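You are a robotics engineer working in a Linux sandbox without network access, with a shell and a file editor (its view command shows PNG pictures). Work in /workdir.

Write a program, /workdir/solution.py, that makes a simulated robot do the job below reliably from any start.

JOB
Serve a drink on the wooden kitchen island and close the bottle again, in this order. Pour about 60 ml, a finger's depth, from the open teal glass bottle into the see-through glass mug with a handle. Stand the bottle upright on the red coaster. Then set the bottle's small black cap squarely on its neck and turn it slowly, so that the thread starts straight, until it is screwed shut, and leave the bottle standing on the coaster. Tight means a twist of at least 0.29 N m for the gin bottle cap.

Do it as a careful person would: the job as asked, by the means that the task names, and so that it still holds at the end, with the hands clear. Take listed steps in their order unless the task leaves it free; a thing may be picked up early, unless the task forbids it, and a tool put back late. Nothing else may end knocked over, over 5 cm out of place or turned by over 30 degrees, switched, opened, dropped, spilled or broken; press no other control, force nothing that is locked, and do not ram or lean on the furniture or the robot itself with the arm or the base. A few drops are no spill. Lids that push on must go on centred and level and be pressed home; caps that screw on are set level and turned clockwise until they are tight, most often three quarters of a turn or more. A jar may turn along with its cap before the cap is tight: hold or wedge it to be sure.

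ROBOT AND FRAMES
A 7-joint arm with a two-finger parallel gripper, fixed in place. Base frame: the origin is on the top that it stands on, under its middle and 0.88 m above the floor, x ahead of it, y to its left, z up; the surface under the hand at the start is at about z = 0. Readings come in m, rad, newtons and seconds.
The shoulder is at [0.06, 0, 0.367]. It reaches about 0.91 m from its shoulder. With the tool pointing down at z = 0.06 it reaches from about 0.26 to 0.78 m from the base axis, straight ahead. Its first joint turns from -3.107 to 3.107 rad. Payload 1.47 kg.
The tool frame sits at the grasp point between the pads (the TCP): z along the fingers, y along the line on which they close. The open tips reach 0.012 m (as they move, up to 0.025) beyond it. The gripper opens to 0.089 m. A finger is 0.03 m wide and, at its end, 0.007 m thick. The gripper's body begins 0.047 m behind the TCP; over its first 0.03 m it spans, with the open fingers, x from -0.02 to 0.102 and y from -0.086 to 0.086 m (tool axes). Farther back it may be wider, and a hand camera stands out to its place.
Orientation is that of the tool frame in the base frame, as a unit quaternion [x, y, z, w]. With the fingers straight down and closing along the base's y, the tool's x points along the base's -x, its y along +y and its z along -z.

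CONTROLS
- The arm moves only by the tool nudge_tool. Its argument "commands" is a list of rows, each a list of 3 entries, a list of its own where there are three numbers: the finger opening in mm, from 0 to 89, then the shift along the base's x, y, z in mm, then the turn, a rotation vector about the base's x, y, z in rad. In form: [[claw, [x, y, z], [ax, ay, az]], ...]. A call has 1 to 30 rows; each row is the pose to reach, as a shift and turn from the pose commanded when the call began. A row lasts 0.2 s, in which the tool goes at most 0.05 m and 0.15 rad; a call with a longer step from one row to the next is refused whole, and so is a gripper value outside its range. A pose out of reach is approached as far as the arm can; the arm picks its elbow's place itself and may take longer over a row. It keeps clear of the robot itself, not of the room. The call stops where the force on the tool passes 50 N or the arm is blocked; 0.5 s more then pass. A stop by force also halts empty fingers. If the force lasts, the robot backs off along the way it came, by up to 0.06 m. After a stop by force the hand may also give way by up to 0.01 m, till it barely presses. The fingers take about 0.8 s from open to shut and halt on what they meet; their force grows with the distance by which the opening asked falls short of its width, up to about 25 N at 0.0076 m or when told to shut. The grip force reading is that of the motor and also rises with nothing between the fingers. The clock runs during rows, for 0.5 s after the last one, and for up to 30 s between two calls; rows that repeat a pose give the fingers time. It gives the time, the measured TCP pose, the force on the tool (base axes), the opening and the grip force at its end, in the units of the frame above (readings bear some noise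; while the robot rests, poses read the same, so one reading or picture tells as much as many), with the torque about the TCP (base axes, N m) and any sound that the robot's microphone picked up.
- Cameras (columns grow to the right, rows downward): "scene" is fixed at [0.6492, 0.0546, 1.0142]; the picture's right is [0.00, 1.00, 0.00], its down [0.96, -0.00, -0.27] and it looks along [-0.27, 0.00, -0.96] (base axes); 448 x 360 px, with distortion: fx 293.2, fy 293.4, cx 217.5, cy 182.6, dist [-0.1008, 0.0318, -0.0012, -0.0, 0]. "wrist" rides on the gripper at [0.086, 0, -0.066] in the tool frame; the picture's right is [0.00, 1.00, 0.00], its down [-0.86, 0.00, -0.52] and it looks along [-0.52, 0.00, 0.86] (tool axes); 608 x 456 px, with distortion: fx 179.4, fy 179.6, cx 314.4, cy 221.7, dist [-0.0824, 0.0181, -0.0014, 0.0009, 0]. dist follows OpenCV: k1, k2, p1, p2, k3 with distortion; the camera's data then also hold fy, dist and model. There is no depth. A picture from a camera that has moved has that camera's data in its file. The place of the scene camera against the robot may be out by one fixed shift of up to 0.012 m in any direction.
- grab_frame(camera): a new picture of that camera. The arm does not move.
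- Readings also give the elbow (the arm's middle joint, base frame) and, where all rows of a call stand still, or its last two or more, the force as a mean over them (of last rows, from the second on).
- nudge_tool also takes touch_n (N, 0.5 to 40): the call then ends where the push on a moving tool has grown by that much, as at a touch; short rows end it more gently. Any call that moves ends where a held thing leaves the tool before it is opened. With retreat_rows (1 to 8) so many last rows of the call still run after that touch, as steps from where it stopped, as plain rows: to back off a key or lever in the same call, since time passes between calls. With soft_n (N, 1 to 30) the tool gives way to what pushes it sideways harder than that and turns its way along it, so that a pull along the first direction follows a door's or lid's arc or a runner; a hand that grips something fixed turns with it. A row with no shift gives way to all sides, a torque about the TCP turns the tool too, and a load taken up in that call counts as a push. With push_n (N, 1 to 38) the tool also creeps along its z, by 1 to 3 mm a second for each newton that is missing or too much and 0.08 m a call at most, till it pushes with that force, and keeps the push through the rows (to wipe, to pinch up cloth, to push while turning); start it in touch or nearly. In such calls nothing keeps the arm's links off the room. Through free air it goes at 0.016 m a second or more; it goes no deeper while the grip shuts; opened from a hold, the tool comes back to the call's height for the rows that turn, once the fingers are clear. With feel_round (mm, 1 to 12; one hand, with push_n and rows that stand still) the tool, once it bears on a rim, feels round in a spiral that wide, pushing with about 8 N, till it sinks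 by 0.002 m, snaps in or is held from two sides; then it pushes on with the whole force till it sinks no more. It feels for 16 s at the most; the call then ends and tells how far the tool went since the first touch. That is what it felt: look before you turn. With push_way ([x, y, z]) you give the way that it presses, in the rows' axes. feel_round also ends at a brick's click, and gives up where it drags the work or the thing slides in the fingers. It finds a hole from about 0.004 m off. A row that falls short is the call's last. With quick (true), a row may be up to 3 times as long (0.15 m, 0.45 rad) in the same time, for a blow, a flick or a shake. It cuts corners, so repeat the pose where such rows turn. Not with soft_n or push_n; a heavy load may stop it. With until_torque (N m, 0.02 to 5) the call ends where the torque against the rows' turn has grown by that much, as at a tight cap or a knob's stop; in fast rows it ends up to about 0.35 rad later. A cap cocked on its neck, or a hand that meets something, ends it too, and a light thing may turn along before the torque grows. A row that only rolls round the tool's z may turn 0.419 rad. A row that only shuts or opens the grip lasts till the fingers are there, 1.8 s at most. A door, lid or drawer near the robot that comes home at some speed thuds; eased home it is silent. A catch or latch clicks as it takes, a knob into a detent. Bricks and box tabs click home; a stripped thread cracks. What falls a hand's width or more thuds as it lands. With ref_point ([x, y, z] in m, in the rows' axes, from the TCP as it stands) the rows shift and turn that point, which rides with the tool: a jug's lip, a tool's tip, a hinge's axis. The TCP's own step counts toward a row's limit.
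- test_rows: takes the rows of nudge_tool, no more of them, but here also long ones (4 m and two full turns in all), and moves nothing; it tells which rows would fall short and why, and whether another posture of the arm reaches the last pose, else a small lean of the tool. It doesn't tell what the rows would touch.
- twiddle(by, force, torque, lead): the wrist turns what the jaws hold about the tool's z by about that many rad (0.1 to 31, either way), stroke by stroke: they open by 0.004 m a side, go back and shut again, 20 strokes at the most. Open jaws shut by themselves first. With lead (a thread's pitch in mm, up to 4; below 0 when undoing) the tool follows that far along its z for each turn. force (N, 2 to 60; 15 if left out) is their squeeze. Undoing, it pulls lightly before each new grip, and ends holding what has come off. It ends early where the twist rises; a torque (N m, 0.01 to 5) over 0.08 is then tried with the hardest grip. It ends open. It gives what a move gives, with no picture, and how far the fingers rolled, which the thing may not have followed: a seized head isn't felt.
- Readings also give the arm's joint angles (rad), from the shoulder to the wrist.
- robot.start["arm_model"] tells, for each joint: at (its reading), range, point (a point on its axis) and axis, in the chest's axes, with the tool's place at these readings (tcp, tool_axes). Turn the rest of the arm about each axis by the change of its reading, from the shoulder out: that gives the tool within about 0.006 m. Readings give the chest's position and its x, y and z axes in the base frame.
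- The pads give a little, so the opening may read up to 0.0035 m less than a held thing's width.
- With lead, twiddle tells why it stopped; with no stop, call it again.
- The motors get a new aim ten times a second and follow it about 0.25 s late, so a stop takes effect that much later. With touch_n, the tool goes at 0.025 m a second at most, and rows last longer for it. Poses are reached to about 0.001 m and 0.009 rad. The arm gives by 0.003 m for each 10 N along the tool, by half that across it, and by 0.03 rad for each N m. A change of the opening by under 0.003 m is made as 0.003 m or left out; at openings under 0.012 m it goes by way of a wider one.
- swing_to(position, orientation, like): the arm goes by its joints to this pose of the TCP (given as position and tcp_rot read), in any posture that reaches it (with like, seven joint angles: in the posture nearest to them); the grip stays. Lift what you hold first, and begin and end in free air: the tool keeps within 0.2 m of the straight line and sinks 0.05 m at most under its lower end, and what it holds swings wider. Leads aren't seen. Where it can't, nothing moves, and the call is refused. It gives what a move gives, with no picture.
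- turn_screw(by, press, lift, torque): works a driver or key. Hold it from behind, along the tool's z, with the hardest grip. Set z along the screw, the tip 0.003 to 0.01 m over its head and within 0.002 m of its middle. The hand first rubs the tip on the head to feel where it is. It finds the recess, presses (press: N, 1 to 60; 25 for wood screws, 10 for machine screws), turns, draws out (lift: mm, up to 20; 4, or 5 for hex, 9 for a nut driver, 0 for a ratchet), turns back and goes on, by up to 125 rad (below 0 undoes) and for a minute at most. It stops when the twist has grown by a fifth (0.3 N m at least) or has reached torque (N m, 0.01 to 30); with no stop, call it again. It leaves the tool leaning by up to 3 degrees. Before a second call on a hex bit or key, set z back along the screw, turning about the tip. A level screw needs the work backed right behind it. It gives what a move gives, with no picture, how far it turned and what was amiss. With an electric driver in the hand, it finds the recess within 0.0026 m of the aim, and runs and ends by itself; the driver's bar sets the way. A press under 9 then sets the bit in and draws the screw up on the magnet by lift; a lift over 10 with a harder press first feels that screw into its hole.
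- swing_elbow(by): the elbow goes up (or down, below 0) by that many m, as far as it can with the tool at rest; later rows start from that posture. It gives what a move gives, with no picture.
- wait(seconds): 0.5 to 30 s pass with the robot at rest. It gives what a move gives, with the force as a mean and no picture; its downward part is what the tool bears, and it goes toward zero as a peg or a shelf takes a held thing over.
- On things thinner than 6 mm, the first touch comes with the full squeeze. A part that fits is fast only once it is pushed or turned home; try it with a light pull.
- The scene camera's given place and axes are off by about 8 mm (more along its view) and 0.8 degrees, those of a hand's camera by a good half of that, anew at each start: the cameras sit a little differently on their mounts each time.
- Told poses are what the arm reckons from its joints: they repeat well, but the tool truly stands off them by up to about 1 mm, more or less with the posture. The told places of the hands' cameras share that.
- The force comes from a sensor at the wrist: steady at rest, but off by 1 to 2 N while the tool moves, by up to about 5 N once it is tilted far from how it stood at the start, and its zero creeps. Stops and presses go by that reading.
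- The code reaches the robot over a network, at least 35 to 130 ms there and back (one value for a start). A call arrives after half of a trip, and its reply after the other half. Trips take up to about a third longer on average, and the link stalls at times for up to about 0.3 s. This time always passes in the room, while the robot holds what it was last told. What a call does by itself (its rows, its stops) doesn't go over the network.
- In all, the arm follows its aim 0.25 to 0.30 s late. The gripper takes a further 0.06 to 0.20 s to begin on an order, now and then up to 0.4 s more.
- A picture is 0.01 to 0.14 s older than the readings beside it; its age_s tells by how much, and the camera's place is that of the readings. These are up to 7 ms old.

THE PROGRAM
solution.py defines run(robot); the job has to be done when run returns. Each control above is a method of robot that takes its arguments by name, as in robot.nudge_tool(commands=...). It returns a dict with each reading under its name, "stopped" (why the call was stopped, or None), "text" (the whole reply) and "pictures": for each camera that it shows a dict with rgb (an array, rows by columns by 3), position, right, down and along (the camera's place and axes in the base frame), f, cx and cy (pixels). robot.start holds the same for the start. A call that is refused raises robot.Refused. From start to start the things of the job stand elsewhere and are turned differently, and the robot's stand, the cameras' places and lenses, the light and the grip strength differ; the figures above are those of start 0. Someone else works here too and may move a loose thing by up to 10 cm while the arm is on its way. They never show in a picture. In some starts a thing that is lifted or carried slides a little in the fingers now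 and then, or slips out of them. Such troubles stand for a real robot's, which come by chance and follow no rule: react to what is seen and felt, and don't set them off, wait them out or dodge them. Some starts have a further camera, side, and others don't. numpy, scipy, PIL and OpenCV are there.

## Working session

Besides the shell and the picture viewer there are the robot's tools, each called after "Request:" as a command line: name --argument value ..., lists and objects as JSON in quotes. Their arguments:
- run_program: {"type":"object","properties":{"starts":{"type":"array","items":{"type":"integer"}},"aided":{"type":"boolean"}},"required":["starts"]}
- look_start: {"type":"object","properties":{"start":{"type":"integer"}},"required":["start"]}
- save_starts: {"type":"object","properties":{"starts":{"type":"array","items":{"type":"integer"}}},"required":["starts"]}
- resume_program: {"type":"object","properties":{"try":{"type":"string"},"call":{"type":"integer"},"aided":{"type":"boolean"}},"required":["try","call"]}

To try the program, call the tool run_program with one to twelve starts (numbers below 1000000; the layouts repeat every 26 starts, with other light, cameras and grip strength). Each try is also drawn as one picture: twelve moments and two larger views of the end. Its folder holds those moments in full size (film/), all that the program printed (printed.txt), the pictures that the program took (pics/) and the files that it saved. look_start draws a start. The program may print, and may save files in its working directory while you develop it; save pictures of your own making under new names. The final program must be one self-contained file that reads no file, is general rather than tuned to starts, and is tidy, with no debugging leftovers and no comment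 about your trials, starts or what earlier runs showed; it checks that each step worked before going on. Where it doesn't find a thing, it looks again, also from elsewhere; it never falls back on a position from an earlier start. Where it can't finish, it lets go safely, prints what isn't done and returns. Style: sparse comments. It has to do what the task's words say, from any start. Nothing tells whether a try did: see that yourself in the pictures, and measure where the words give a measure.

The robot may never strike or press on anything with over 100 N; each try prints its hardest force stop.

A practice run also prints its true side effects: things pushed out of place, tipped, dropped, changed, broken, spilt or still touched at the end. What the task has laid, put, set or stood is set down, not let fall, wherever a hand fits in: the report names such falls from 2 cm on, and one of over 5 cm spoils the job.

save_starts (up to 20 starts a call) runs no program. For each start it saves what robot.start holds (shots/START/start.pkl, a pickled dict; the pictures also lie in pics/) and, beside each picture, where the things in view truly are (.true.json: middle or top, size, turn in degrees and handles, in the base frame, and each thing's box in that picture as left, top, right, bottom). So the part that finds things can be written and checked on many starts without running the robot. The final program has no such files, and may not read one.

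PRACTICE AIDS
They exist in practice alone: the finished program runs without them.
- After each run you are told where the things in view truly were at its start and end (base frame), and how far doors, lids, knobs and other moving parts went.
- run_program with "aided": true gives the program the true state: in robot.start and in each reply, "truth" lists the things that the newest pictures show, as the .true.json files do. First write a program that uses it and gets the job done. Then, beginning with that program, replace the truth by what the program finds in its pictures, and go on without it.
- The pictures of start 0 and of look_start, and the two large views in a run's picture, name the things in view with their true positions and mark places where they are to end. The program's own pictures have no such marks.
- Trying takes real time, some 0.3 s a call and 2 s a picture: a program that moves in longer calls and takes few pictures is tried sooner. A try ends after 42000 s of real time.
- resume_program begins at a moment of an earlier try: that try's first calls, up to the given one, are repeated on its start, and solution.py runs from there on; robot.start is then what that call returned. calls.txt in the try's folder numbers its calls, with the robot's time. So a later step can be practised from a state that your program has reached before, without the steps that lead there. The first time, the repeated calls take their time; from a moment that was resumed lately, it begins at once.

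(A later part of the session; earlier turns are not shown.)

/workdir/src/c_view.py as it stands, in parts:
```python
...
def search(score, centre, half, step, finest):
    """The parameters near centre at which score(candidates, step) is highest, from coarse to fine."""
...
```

View /workdir/view/m.png

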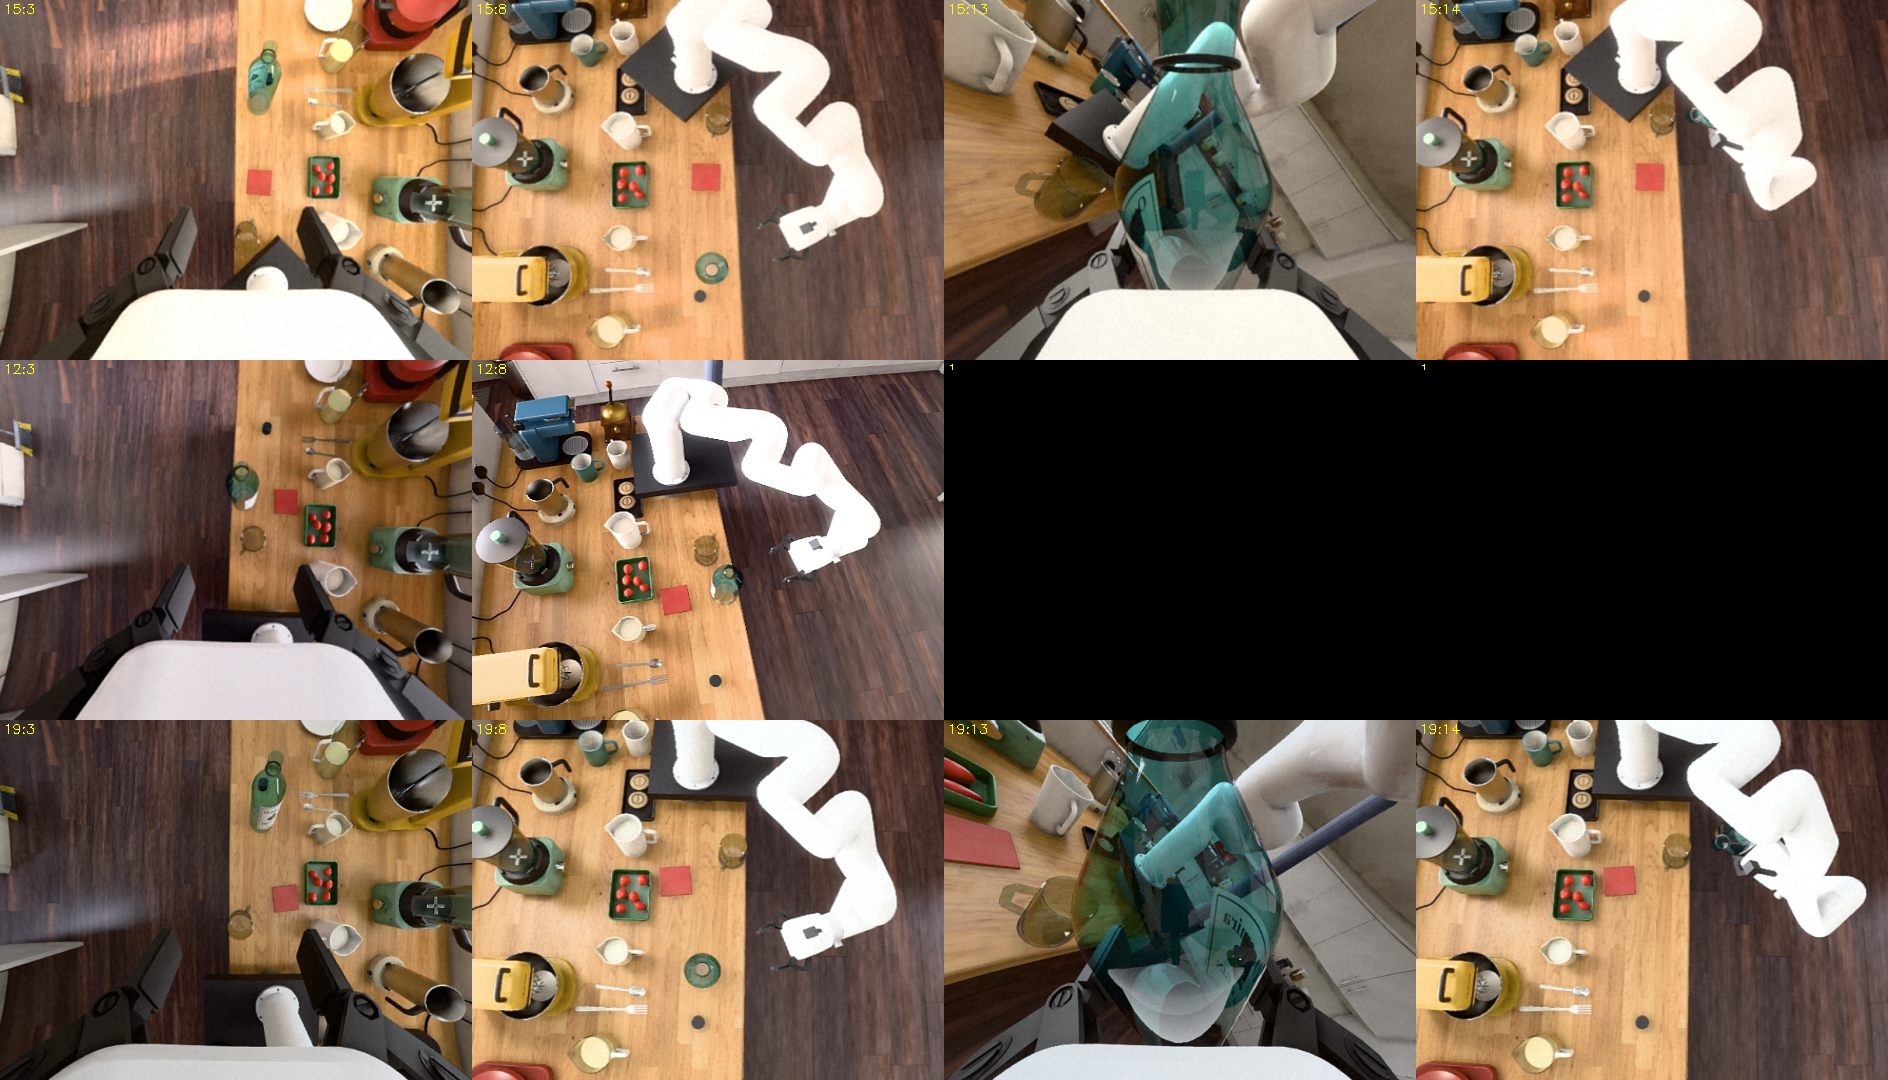

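```bash
cd /workdir && python3 - <<'EOF'
import re,glob
for d in sorted(glob.glob('runs/01[78]*')):
    L=open(d+'/printed.txt').read().split('\n'); B=K=None; o=[]; on=False; ks=set(); bs=[]
    for l in L:
        if l=='== screw_cap': on=True
        b=re.search(r'B(\[[^\]]*\]) y(\S+)',l); k=re.search(r'K(\[[^\]]*\]) y(\S+)',l)
        if b: B=float(b.group(2)); bs.append(b.group(1))
        if k:
            K=float(k.group(2))
            if eval(k.group(1))[2]<0.013: ks.add(k.group(1))
        m=re.search(r'F \[\S+ \S+ (\S+)\] T \[\S+ \S+ (\S+)\]',l)
        if on and m and float(m.group(1))>3:
            if not o: r0=K-B
            o.append('%.0fN %s %d/%d'%(float(m.group(1)),m.group(2),-((K-B-r0+30)%360-390) if ((K-B-r0+30)%360)>60 else -((K-B-r0+30)%360-30),B))
    print(d[5:],ks,bs[:2],'\n    ',' | '.join(o[1:4]+o[8:]))
EOF
```

```text
017_start1 {'[0.77, 0.03, 0.012]', '[0.77, 0.029, 0.012]'} ['[0.646, -0.046, 0.122]', '[0.646, -0.046, 0.122]'] 
     5N 0.01 78/-176 | 5N 0.04 190/-178 | 6N 0.06 248/149 | 35N 0.0 248/149 | 35N 0.21 254/148 | 35N 0.23 261/146 | 36N 0.44 264/141
017_start14 {'[0.77, 0.03, 0.012]', '[0.77, 0.031, 0.012]'} ['[0.603, 0.084, 0.122]', '[0.602, 0.084, 0.142]'] 
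     5N 0.01 77/-10 | 6N 0.03 190/-11 | 6N 0.05 248/-44 | 37N 0.01 248/-44 | 38N 0.2 256/-44 | 37N 0.26 262/-46 | 36N 0.32 267/-49 | 37N 0.34 270/-54 | 38N 0.37 271/-62
018_start11 {'[0.77, 0.03, 0.012]'} ['[0.772, 0.105, 0.122]', '[0.772, 0.106, 0.142]'] 
     5N 0.01 78/-127 | 3N 0.03 190/-129 | 5N 0.07 248/-162 | 36N 0.01 248/-162 | 36N 0.22 255/-163 | 36N 0.28 262/-164 | 36N 0.32 266/-168 | 37N 0.35 270/-172
018_start12 {'[0.77, 0.03, 0.012]'} ['[0.506, 0.106, 0.122]', '[0.507, 0.106, 0.122]'] 
     
018_start15 {'[0.53, -0.488, 0.012]'} ['[0.492, -0.399, 0.122]', '[0.492, -0.398, 0.142]'] 
     6N 0.01 77/34 | 6N 0.01 191/33 | 3N 0.04 248/-1 | 36N 0.0 248/-1 | 36N 0.21 255/-2 | 37N 0.23 261/-4 | 38N 0.31 265/-8 | 37N 0.33 271/-11
018_start19 {'[0.77, 0.03, 0.012]', '[0.77, 0.029, 0.012]'} ['[0.637, 0.037, 0.122]', '[0.636, 0.038, 0.141]'] 
     3N 0.02 79/-110 | 4N 0.03 191/-112 | 4N 0.07 247/-147 | 37N 0.01 247/-147 | 36N 0.14 254/-148 | 35N 0.24 260/-150 | 36N 0.35 264/-155
018_start2 {'[0.77, 0.03, 0.012]', '[0.77, 0.029, 0.012]'} ['[0.679, -0.035, 0.122]', '[0.679, -0.036, 0.142]'] 
     4N 0.01 76/101 | 4N 0.03 187/98 | 4N 0.07 247/67 | 36N 0.01 247/67 | 35N 0.17 254/66 | 36N 0.29 261/65 | 36N 0.44 267/62
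018_start20 set() ['[0.584, -0.629, 0.122]'] 
     
018_start23 {'[0.488, 0.53, 0.012]'} ['[0.487, 0.417, 0.122]', '[0.486, 0.417, 0.142]'] 
     6N 0.02 75/117 | 4N 0.01 188/115 | 5N 0.05 246/82 | 35N 0.0 246/82 | 36N 0.2 252/80 | 36N 0.22 259/79 | 36N 0.28 264/76 | 37N 0.37 268/71
018_start4 {'[0.77, 0.03, 0.012]'} ['[0.643, -0.053, 0.122]', '[0.643, -0.053, 0.141]'] 
     
018_start5 {'[0.77, 0.03, 0.012]', '[0.77, 0.032, 0.012]'} ['[0.653, -0.012, 0.122]', '[0.654, -0.012, 0.142]'] 
     4N 0.03 77/-156 | 4N 0.02 190/-157 | 5N 0.1 248/171 | 36N 0.0 247/170 | 35N 0.16 254/169 | 35N 0.3 261/168 | 36N 0.36 266/164
018_start7 {'[0.77, 0.03, 0.012]', '[0.77, 0.029, 0.012]'} ['[0.659, -0.005, 0.122]', '[0.66, -0.005, 0.122]'] 
     4N 0.01 72/-179 | 4N 0.02 177/171 | 7N 0.05 246/149 | 35N 0.0 245/149 | 36N 0.14 253/149 | 36N 0.28 260/147 | 37N 0.36 264/143
018_start8 {'[0.77, 0.03, 0.012]', '[0.77, 0.029, 0.012]'} ['[0.662, 0.048, 0.122]', '[0.661, 0.048, 0.14]'] 
     5N 0.02 77/81 | 5N 0.02 190/79 | 6N 0.1 248/46 | 37N 0.01 248/46 | 38N 0.18 255/45 | 36N 0.44 261/43
018_start9 {'[0.77, 0.03, 0.012]'} ['[0.65, -0.031, 0.122]', '[0.65, -0.031, 0.141]'] 
     4N 0.02 75/-178 | 6N 0.01 184/177 | 5N 0.07 248/150 | 36N 0.0 247/150 | 36N 0.17 254/149 | 36N 0.26 261/147 | 35N 0.32 266/144 | 36N 0.31 271/141 | 36N 0.37 271/133
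```

```bash
cd /workdir && ls && cat build.sh && cat src/a_geo.py src/b_arm.py
```

```text
base.py
build.sh
cal.pkl
cam.py
data.py
kin.py
load.py
mont.py
pics
runs
shots
solution.py
src
start0
t_cal.py
t_diag.py
t_edge.py
t_find.py
t_fing.py
t_noise.py
t_plan.py
t_shape.py
t_slide.py
t_tint.py
view
cat src/a_geo.py src/b_arm.py src/c_stub.py src/d_job.py src/z_log.py > solution.py
"""Pour a drink into the mug, stand the bottle on the coaster and screw its cap on."""
import copy

import cv2
import numpy as np
from scipy.ndimage import map_coordinates
from scipy.optimize import least_squares
from scipy.spatial.transform import Rotation

UP = np.array([0.0, 0.0, 1.0])

# Shapes, as (radius, height) from the foot upwards.
BOTTLE = [(0.0405, 0.0), (0.0405, 0.164), (0.0145, 0.209)]
MUG = [(0.038, 0.0), (0.038, 0.1)]
CAP = [(0.0175, 0.0), (0.0175, 0.024)]
RING_RADIUS, RING_Z, NECK_RADIUS, NECK_TOP = 0.016, 0.216, 0.014, 0.243
COASTER_Z = 0.006


class Failed(Exception):
    pass


def rot(vector):
    return Rotation.from_rotvec(vector).as_matrix()


def rotvec(matrix):
    return Rotation.from_matrix(matrix).as_rotvec()


def level(angle):
    return np.array([np.cos(angle), np.sin(angle), 0.0])


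def at(xy, z):
    return np.array([xy[0], xy[1], z])


def bearing(xy):
    return np.arctan2(xy[1], xy[0] - 0.06)


def leaning(yaw, lean):
    """Tool axes: fingers down, tipped by lean towards yaw, the camera on that side."""
    z = np.sin(lean) * level(yaw) - np.cos(lean) * UP
    x = np.cos(lean) * level(yaw) + np.sin(lean) * UP
    return np.c_[x, np.cross(z, x), z]


def sideways(yaw, roll=0.0):
    """Tool axes: fingers level along yaw, the camera on top, then rolled to the left."""
    return leaning(yaw, np.pi / 2) @ rot([0, 0, -roll])


def grid(centre, half, step):
    span = np.arange(-half, half + step / 2, step)
    return np.stack(np.meshgrid(span, span), -1).reshape(-1, 2) + np.asarray(centre)[:2]


def circle(count):
    angle = np.arange(count) * 2 * np.pi / count
    return np.c_[np.cos(angle), np.sin(angle), 0 * angle]


# Balls (x, y, z, radius) that cover the hand and a held bottle, in the tool frame.
HAND_BALLS = np.array([
    [0, 0, -0.25, 0.06], [0, 0, -0.20, 0.055], [0, 0, -0.16, 0.05], [0, 0, -0.12, 0.045],
    [0, 0.04, -0.085, 0.04], [0, -0.04, -0.085, 0.04], [0, 0.06, -0.04, 0.025],
    [0, -0.06, -0.04, 0.025], [0.075, 0, -0.07, 0.035]])
BOTTLE_BALLS = np.array([[x, 0, 0, 0.047] for x in (-0.10, -0.06, -0.02, 0.02)])


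class Arm:
    """The robot's readings and moves, and a model of its joints for planning."""

    def __init__(self, robot):
        self.robot = robot
        self.reading = robot.start
        self.claw = 89
        model = robot.start["arm_model"]
        chest = np.array(robot.start["chest position"])
        self.zero = np.array(model["at"])
        self.range = np.array(model["range"])
        self.pivots = np.array(model["point"]) + chest
        self.hinges = np.array(model["axis"]) / np.linalg.norm(model["axis"], axis=1)[:, None]
        self.tool = np.array(model["tcp"]) + chest, rot(rotvec(np.array(model["tool_axes"]).T))

    position = property(lambda self: np.array(self.reading["position"]))
    axes = property(lambda self: Rotation.from_quat(self.reading["tcp_rot"]).as_matrix())
    joints = property(lambda self: np.array(self.reading["joint angles"]))
    width = property(lambda self: self.reading["gripper_width"])
    force = property(lambda self: np.array(self.reading["wrist_force"]))
    torque = property(lambda self: np.array(self.reading["wrist_torque"]))

    def chain(self, joints):
        turns = rot(self.hinges * (joints - self.zero)[:, None])
        axes, shift, pivots, hinges = np.eye(3), np.zeros(3), [], []
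        for turn, pivot, hinge in zip(turns, self.pivots, self.hinges):
            pivots.append(axes @ pivot + shift)
            hinges.append(axes @ hinge)
            shift = shift + axes @ (pivot - turn @ pivot)
            axes = axes @ turn
        return axes @ self.tool[0] + shift, axes @ self.tool[1], np.array(pivots), np.array(hinges)

    def solve(self, position, axes, seed):
        """Joint angles near seed that reach the pose with room to spare, or None."""
        joints, (low, high) = np.array(seed, float), (self.range + [0.06, -0.06]).T
        for _ in range(40):
            tcp, now, pivots, hinges = self.chain(joints)
            error = np.r_[position - tcp, 0.3 * rotvec(axes @ now.T)]
            if np.linalg.norm(error) < 5e-4:
                return joints if np.linalg.norm(pivots[4] - pivots[1]) < 0.635 else None
            jacobian = np.vstack([np.cross(hinges, tcp - pivots).T, 0.3 * hinges.T])
            for _ in range(2):
                step = jacobian.T @ np.linalg.solve(jacobian @ jacobian.T + 1e-4 * np.eye(6), error)
                jacobian[:, (joints >= high) & (step > 0) | (joints <= low) & (step < 0)] = 0
            joints = np.clip(joints + step * min(1, 0.3 / np.abs(step).max()), low, high)
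        return None

    def posture(self, position, axes):
        """Joint angles with the elbow up and the wrist above the line of the fingers."""
        heading = bearing(position - 0.25 * axes[:, 2])
        if axes[2, 2] > -0.4:
            aside = (heading - np.arctan2(axes[1, 2], axes[0, 2]) + 1) % (2 * np.pi) - 1
            roll = np.arctan2(axes[2, 1], axes[2, 0])
            seed = [heading, 0.9, 0, 1.6, 0.9 * (aside - np.pi), 0.8 + 0.5 * aside, 2.8 - roll]
        else:
            spin = (heading - np.arctan2(axes[1, 0], axes[0, 0]) + np.pi) % (2 * np.pi) - np.pi
            seed = [bearing(position), 0.1, 0, 1.9, 0, 1.0, spin]
        return self.solve(position, axes, seed)

    def balls(self, joints, with_bottle):
        tcp, axes, pivots, hinges = self.chain(joints)
        held = np.vstack([HAND_BALLS, BOTTLE_BALLS]) if with_bottle else HAND_BALLS
        forearm = pivots[4] - np.outer(np.linspace(0, 0.32, 9), hinges[4])
        return np.vstack([tcp + held[:, :3] @ axes.T, forearm]), np.r_[held[:, 3], 0.07, [0.055] * 8]

    def nudge(self, steps, **options):
        """Runs (shift, turn) rows; tells whether the call was stopped."""
        rows = [[self.claw, (1000 * np.asarray(shift, float)).tolist(), np.asarray(turn, float).tolist()]
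                for shift, turn in steps]
        self.reading = self.robot.nudge_tool(commands=rows, **options)
        return bool(self.reading["stopped"])

    def follow(self, poses, pace=0.04, turn=0.14, **options):
        """Goes through the poses; tells whether it was stopped on the way."""
        path, (last, last_axes) = [], (self.position, self.axes)
        for position, axes in poses:
            shift, twist = position - last, rotvec(axes @ last_axes.T)
            count = int(max(np.linalg.norm(shift) / pace, np.linalg.norm(twist) / turn)) + 1
            path += [(last + shift * k / count, rot(twist * k / count) @ last_axes) for k in range(1, count + 1)]
            last, last_axes = position, axes
        origin, size = (self.position, self.axes), min(30, int(2.9 / turn))
        for first in range(0, len(path), size):
            part = path[first:first + size]
            if self.nudge([(p - origin[0], rotvec(a @ origin[1].T)) for p, a in part], **options):
                return True
            origin = part[-1]
        return False

    def travel(self, poses, **speeds):
        if self.follow(poses, **speeds) or np.linalg.norm(self.position - poses[-1][0]) > 0.015:
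            raise Failed("the arm fell short of a move")

    def move(self, position, axes=None, **speeds):
        self.travel([(position, self.axes if axes is None else axes)], **speeds)

    def settle(self, position, axes, within=0.0008):
        self.move(position, axes)
        for _ in range(3):
            if np.linalg.norm(self.position - position) > within:
                self.move(position, axes)

    def feel(self, position, axes, force, pace=0.004):
        """Goes slowly to the pose; tells whether it touched something first."""
        return self.follow([(position, axes)], pace=pace, touch_n=force)

    def spin_to(self, angle):
        """Turns the last joint to this angle."""
        by = angle - self.joints[6]
        count = int(abs(by) / 0.35) + 1
        self.nudge([((0, 0, 0), self.axes[:, 2] * by * k / count) for k in range(1, count + 1)])

    def swing(self, position, axes):
        joints = self.posture(position, axes)
        if joints is None:
            raise Failed("a pose is out of reach")
        self.reading = self.robot.swing_to(position=position.tolist(), like=joints.tolist(),
                                           orientation=Rotation.from_matrix(axes).as_quat().tolist())
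        if np.linalg.norm(self.position - position) > 0.015:
            raise Failed("the arm fell short of a swing")

    def grip(self, opening):
        self.claw = opening
        self.nudge([((0, 0, 0), (0, 0, 0))] * 2)

    def weigh(self, seconds=0.5):
        """The time and the weight that the tool bears."""
        self.reading = self.robot.wait(seconds=seconds)
        return self.reading["time_s"], -self.reading["mean force"][2]


class Room:
    """The island's edge, and what the arm has to keep clear of."""

    def __init__(self, yaw, offset):
        self.yaw, self.offset = yaw, offset
        self.along, self.out = level(yaw), level(yaw + np.pi / 2)

    def point(self, ahead, inset, z=0.0):
        return np.multiply.outer(ahead, self.along) + np.multiply.outer(self.offset - inset, self.out) + z * UP

    def inset(self, points):
        return self.offset - points[..., :2] @ self.out[:2]

    def clearance(self, centres, radii, posts):
        """The least gap to upright posts (xy, radius, height), the robot's stand and the kitchen things."""
        z, inset = centres[:, 2], self.inset(centres)
        gaps = [np.linalg.norm(np.maximum(centres - [0.14, 0.23, 0.11], 0), axis=1)]
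        for start, height in ((0.0, 0.0), (0.26, 0.14), (0.40, 0.42)):
            gaps.append(np.hypot(np.maximum(start - inset, 0), np.maximum(z - height, 0)))
        for xy, radius, height in posts + [((0.03, 0), 0.11, 0.45), ((-0.1, 0.18), 0.04, 1.0)]:
            aside = np.linalg.norm(centres[:, :2] - xy, axis=1) - radius
            gaps.append(np.hypot(np.maximum(aside, 0), np.maximum(z - height, 0)))
        return (np.array(gaps) - radii).min()
```

```bash
cd /workdir && cat src/c_stub.py src/c_view.py src/d_shapes.py
```

```text
SKIP = True
import pickle
class Picture:
    def __init__(self, data):
        self.log = np.log(cv2.GaussianBlur(data['rgb'].astype(np.float32), (0, 0), 0.6) + 12)
        self.position = np.array(data['position'], float)
        self.axes = np.array([data['right'], data['down'], data['along']], float).T
        self.focal = np.array([data['f'], data.get('fy', data['f'])])
        self.centre = np.array([data['cx'], data['cy']])
        self.dist = np.array(data.get('dist', np.zeros(5)), float)
    def pixels(self, points):
        local = (points - self.position) @ self.axes
        depth = np.maximum(local[..., 2], 1e-6)
        x, y = np.clip(local[..., 0] / depth, -4, 4), np.clip(local[..., 1] / depth, -4, 4)
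        k1, k2, p1, p2, k3 = self.dist
        r = x * x + y * y
        gain = 1 + r * (k1 + r * (k2 + r * k3))
        return np.stack([x * gain + 2 * p1 * x * y + p2 * (r + 2 * x * x), y * gain + p1 * (r + 2 * y * y) + 2 * p2 * x * y], -1) * self.focal + self.centre
    def sample(self, uv):
        return np.stack([map_coordinates(self.log[...,c],[uv[...,1],uv[...,0]],order=1,cval=np.nan) for c in range(3)],-1)
NAMES=dict(bottle='gin bottle',mug='glass mug',coaster='coaster',cap='gin bottle cap')
class Eyes:
    def __init__(s,arm): s.arm=arm
    def island(s):
        yaw,off=[a.ravel() for a in np.meshgrid(np.arange(-1.2,1.2,0.025),np.arange(0.0,0.36,0.008))]
        u=np.c_[np.cos(yaw),np.sin(yaw),0*yaw][:,None]; n=np.c_[-np.sin(yaw),np.cos(yaw),0*yaw][:,None]
        line=u*np.linspace(0.25,0.9,20)[:,None]+n*off[:,None,None]
        sc=0
        for data in s.arm.robot.start['pictures'].values():
            P=Picture(data)
            for w in (0.01,0.03):
                st=(P.sample(P.pixels(line-w*n))-P.sample(P.pixels(line+w*n)))@[0,1,-1]
                sc=sc+np.nan_to_num(np.clip(st,-0.2,0.2)).mean(1)
        k=sc.argmax(); return Room(yaw[k],off[k])
    def look(s,cam,tag=''):
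        s.arm.robot.tag=tag
        return s.arm.robot.grab_frame(camera=cam)
    def truth(s,name,room):
        t=s.arm.robot.T.get(NAMES[name])
        if t is None: print('no truth',name); return room.point(0.75,0.13)[:2]
        return np.array(t['centre'][:2])
    def held_ring(s):
        s.look('wrist','ring')
        c=s.arm.axes.T@(np.array(s.arm.robot.T['gin bottle']['centre'])-s.arm.position)
        return c*[1,0,1]+[0.216-0.1215,0,0]


class View:
    """A picture, as the logarithm of its colours, with its camera."""

    def __init__(self, data):
        self.log = np.log(cv2.GaussianBlur(data["rgb"].astype(np.float32), (0, 0), 0.6) + 12)
        self.axes = np.array([data["right"], data["down"], data["along"]], float).T
        self.position = np.array(data["position"], float)
        self.focal = np.array([data["f"], data.get("fy", data["f"])])
        self.centre = np.array([data["cx"], data["cy"]])
        self.dist = data.get("dist", np.zeros(5))

    def placed(self, position, axes):
        view = copy.copy(self)
        view.position, view.axes = position, axes
        return view

    def pixels(self, points):
        local = (points - self.position) @ self.axes
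        x, y = np.moveaxis(np.clip(local[..., :2] / np.maximum(local[..., 2:], 1e-6), -4, 4), -1, 0)
        k1, k2, p1, p2, k3 = self.dist
        r = x * x + y * y
        gain = 1 + r * (k1 + r * (k2 + r * k3))
        bent = [x * gain + 2 * p1 * x * y + p2 * (r + 2 * x * x), y * gain + 2 * p2 * x * y + p1 * (r + 2 * y * y)]
        return np.stack(bent, -1) * self.focal + self.centre

    def colours(self, points):
        u, v = np.moveaxis(self.pixels(points).astype(np.float32), -1, 0)
        return cv2.remap(self.log, u, v, cv2.INTER_LINEAR, borderValue=(np.nan,) * 3)

    def sides(self, points, normals, gap):
        """The colours just inside and just outside an outline."""
        pixel = np.linalg.norm(points - self.position, axis=-1, keepdims=True) / self.focal[0]
        offset = np.maximum(gap, 1.2 * pixel) * normals / np.linalg.norm(normals, axis=-1, keepdims=True)
        return self.colours(points - offset), self.colours(points + offset)

    def rim(self, feet, radius, height, angles):
        """Points of level circles, and their outward normals across the line of sight."""
        radial = np.stack([np.cos(angles), np.sin(angles), 0 * angles], -1)
        points = feet[:, None] + radius * radial + height * UP
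        sight = points - self.position
        lift = -np.sign(sight[..., 2:]) * np.sum(radial * sight, -1, keepdims=True)
        return points, radial * np.abs(sight[..., 2:]) + lift * UP

    def outline(self, feet, profile):
        """The silhouette of a round thing, given as (radius, height) from its foot upwards."""
        towards = self.position - feet
        facing = np.arctan2(towards[:, 1:2], towards[:, :1])
        distance = np.hypot(towards[:, 1:2], towards[:, :1])
        parts, before = [], 0 * facing
        for (r0, z0), (r1, z1) in zip(profile, profile[1:]):
            slope = (r1 - r0) / (z1 - z0)
            grazing = np.arccos(np.clip((r0 + slope * (towards[:, 2:] - z0)) / distance, -1, 1))
            for side in (-1, 1):
                radial = np.concatenate([np.cos(facing + side * grazing), np.sin(facing + side * grazing), 0 * facing], -1)
                share = np.linspace(0.06, 0.94, 8)[:, None]
                points = feet[:, None] + (r0 + (r1 - r0) * share) * radial[:, None] + (z0 + (z1 - z0) * share) * UP
                parts.append((points, np.broadcast_to(radial[:, None] - slope * UP, points.shape)))
                parts.append(self.rim(feet, r0, z0, facing + side * (before + (grazing - before) * share.T)))
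            before = grazing
        parts.append(self.rim(feet, *profile[-1], facing + np.pi + (np.pi - before) * np.linspace(-0.95, 0.95, 16)))
        return [np.concatenate(part, 1) for part in zip(*parts)]


def search(score, centre, half, step, finest):
    """The parameters near centre at which score(candidates, step) is highest, from coarse to fine."""
    centre, half = np.array(centre, float), np.array(half, float) * np.ones(len(centre))
    while True:
        spans = [step * np.arange(-count, count + 1) for count in np.round(half / step)]
        candidates = centre + np.stack(np.meshgrid(*spans), -1).reshape(-1, len(centre))
        values = np.concatenate([score(candidates[k:k + 4000], step) for k in range(0, len(candidates), 4000)])
        centre = candidates[values.argmax()]
        if step <= finest:
            return centre, values.max()
        half, step = np.minimum(half, 2 * step), step / 2.5


def finger_edges():
    """Points on the outline of the open fingers and their outward normals, in the tool frame."""
    edges = [((-0.015, 0.0444, -0.014), (-0.015, 0.0444, 0.009), (0, -1, 0), 8),
             ((-0.012, 0.0444, 0.012), (0.011, 0.0444, 0.012), (0, -1, 0), 8),
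             ((0.015, 0.0464, 0.012), (0.015, 0.0504, 0.012), (0.8, 0, 0.6), 5),
             ((0.015, 0.0516, 0.010), (0.015, 0.0516, 0.001), (0, 1, 0), 6)]
    points = np.vstack([np.linspace(start, end, count) for start, end, _, count in edges])
    normals = np.vstack([[normal] * count for _, _, normal, count in edges])
    return np.vstack([points, points * [1, -1, 1]]), np.vstack([normals, normals * [1, -1, 1]])


def soft_mean(values):
    return np.nan_to_num(np.tanh(values)).mean(-1)


def bottle_score(view, feet, gap):
    inside, outside = view.sides(*view.outline(feet, BOTTLE), gap)
    return soft_mean((inside - outside) @ [-4, 4, 0])


def mug_score(view, feet, gap):
    inside, outside = view.sides(*view.outline(feet, MUG), gap)
    step = inside - outside
    return soft_mean(step @ [-1.5, -1.5, -1.5] - 6 * np.abs(step @ [1, -1, 0]))


def coaster_score(view, feet, gap):
    inside, outside = (view.colours(feet[:, None] + COASTER_Z * UP + radius * circle(32))
                       for radius in (0.044 - gap, 0.064 + gap))
    return soft_mean((inside - outside) @ [3, -3, 0])


def cap_score(view, feet, gap):
    inside, outside = view.sides(*view.outline(feet, CAP), gap)
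    return soft_mean((inside - outside) @ [-1.2, 0, 0])


def ring_score(view, feet, gap):
    """How much darker the ring round the bottle's neck is than what lies on either side of it."""
    points, normals = view.rim(feet, RING_RADIUS, RING_Z, np.arange(32)[None] * np.pi / 16)
    ring = view.colours(points)
    inside, outside = view.sides(points, normals, gap + 0.0025)
    return soft_mean((inside - ring) @ [0, 1.5, 0]) / 2 + soft_mean((outside - ring) @ [0, 1.5, 0]) / 2
```

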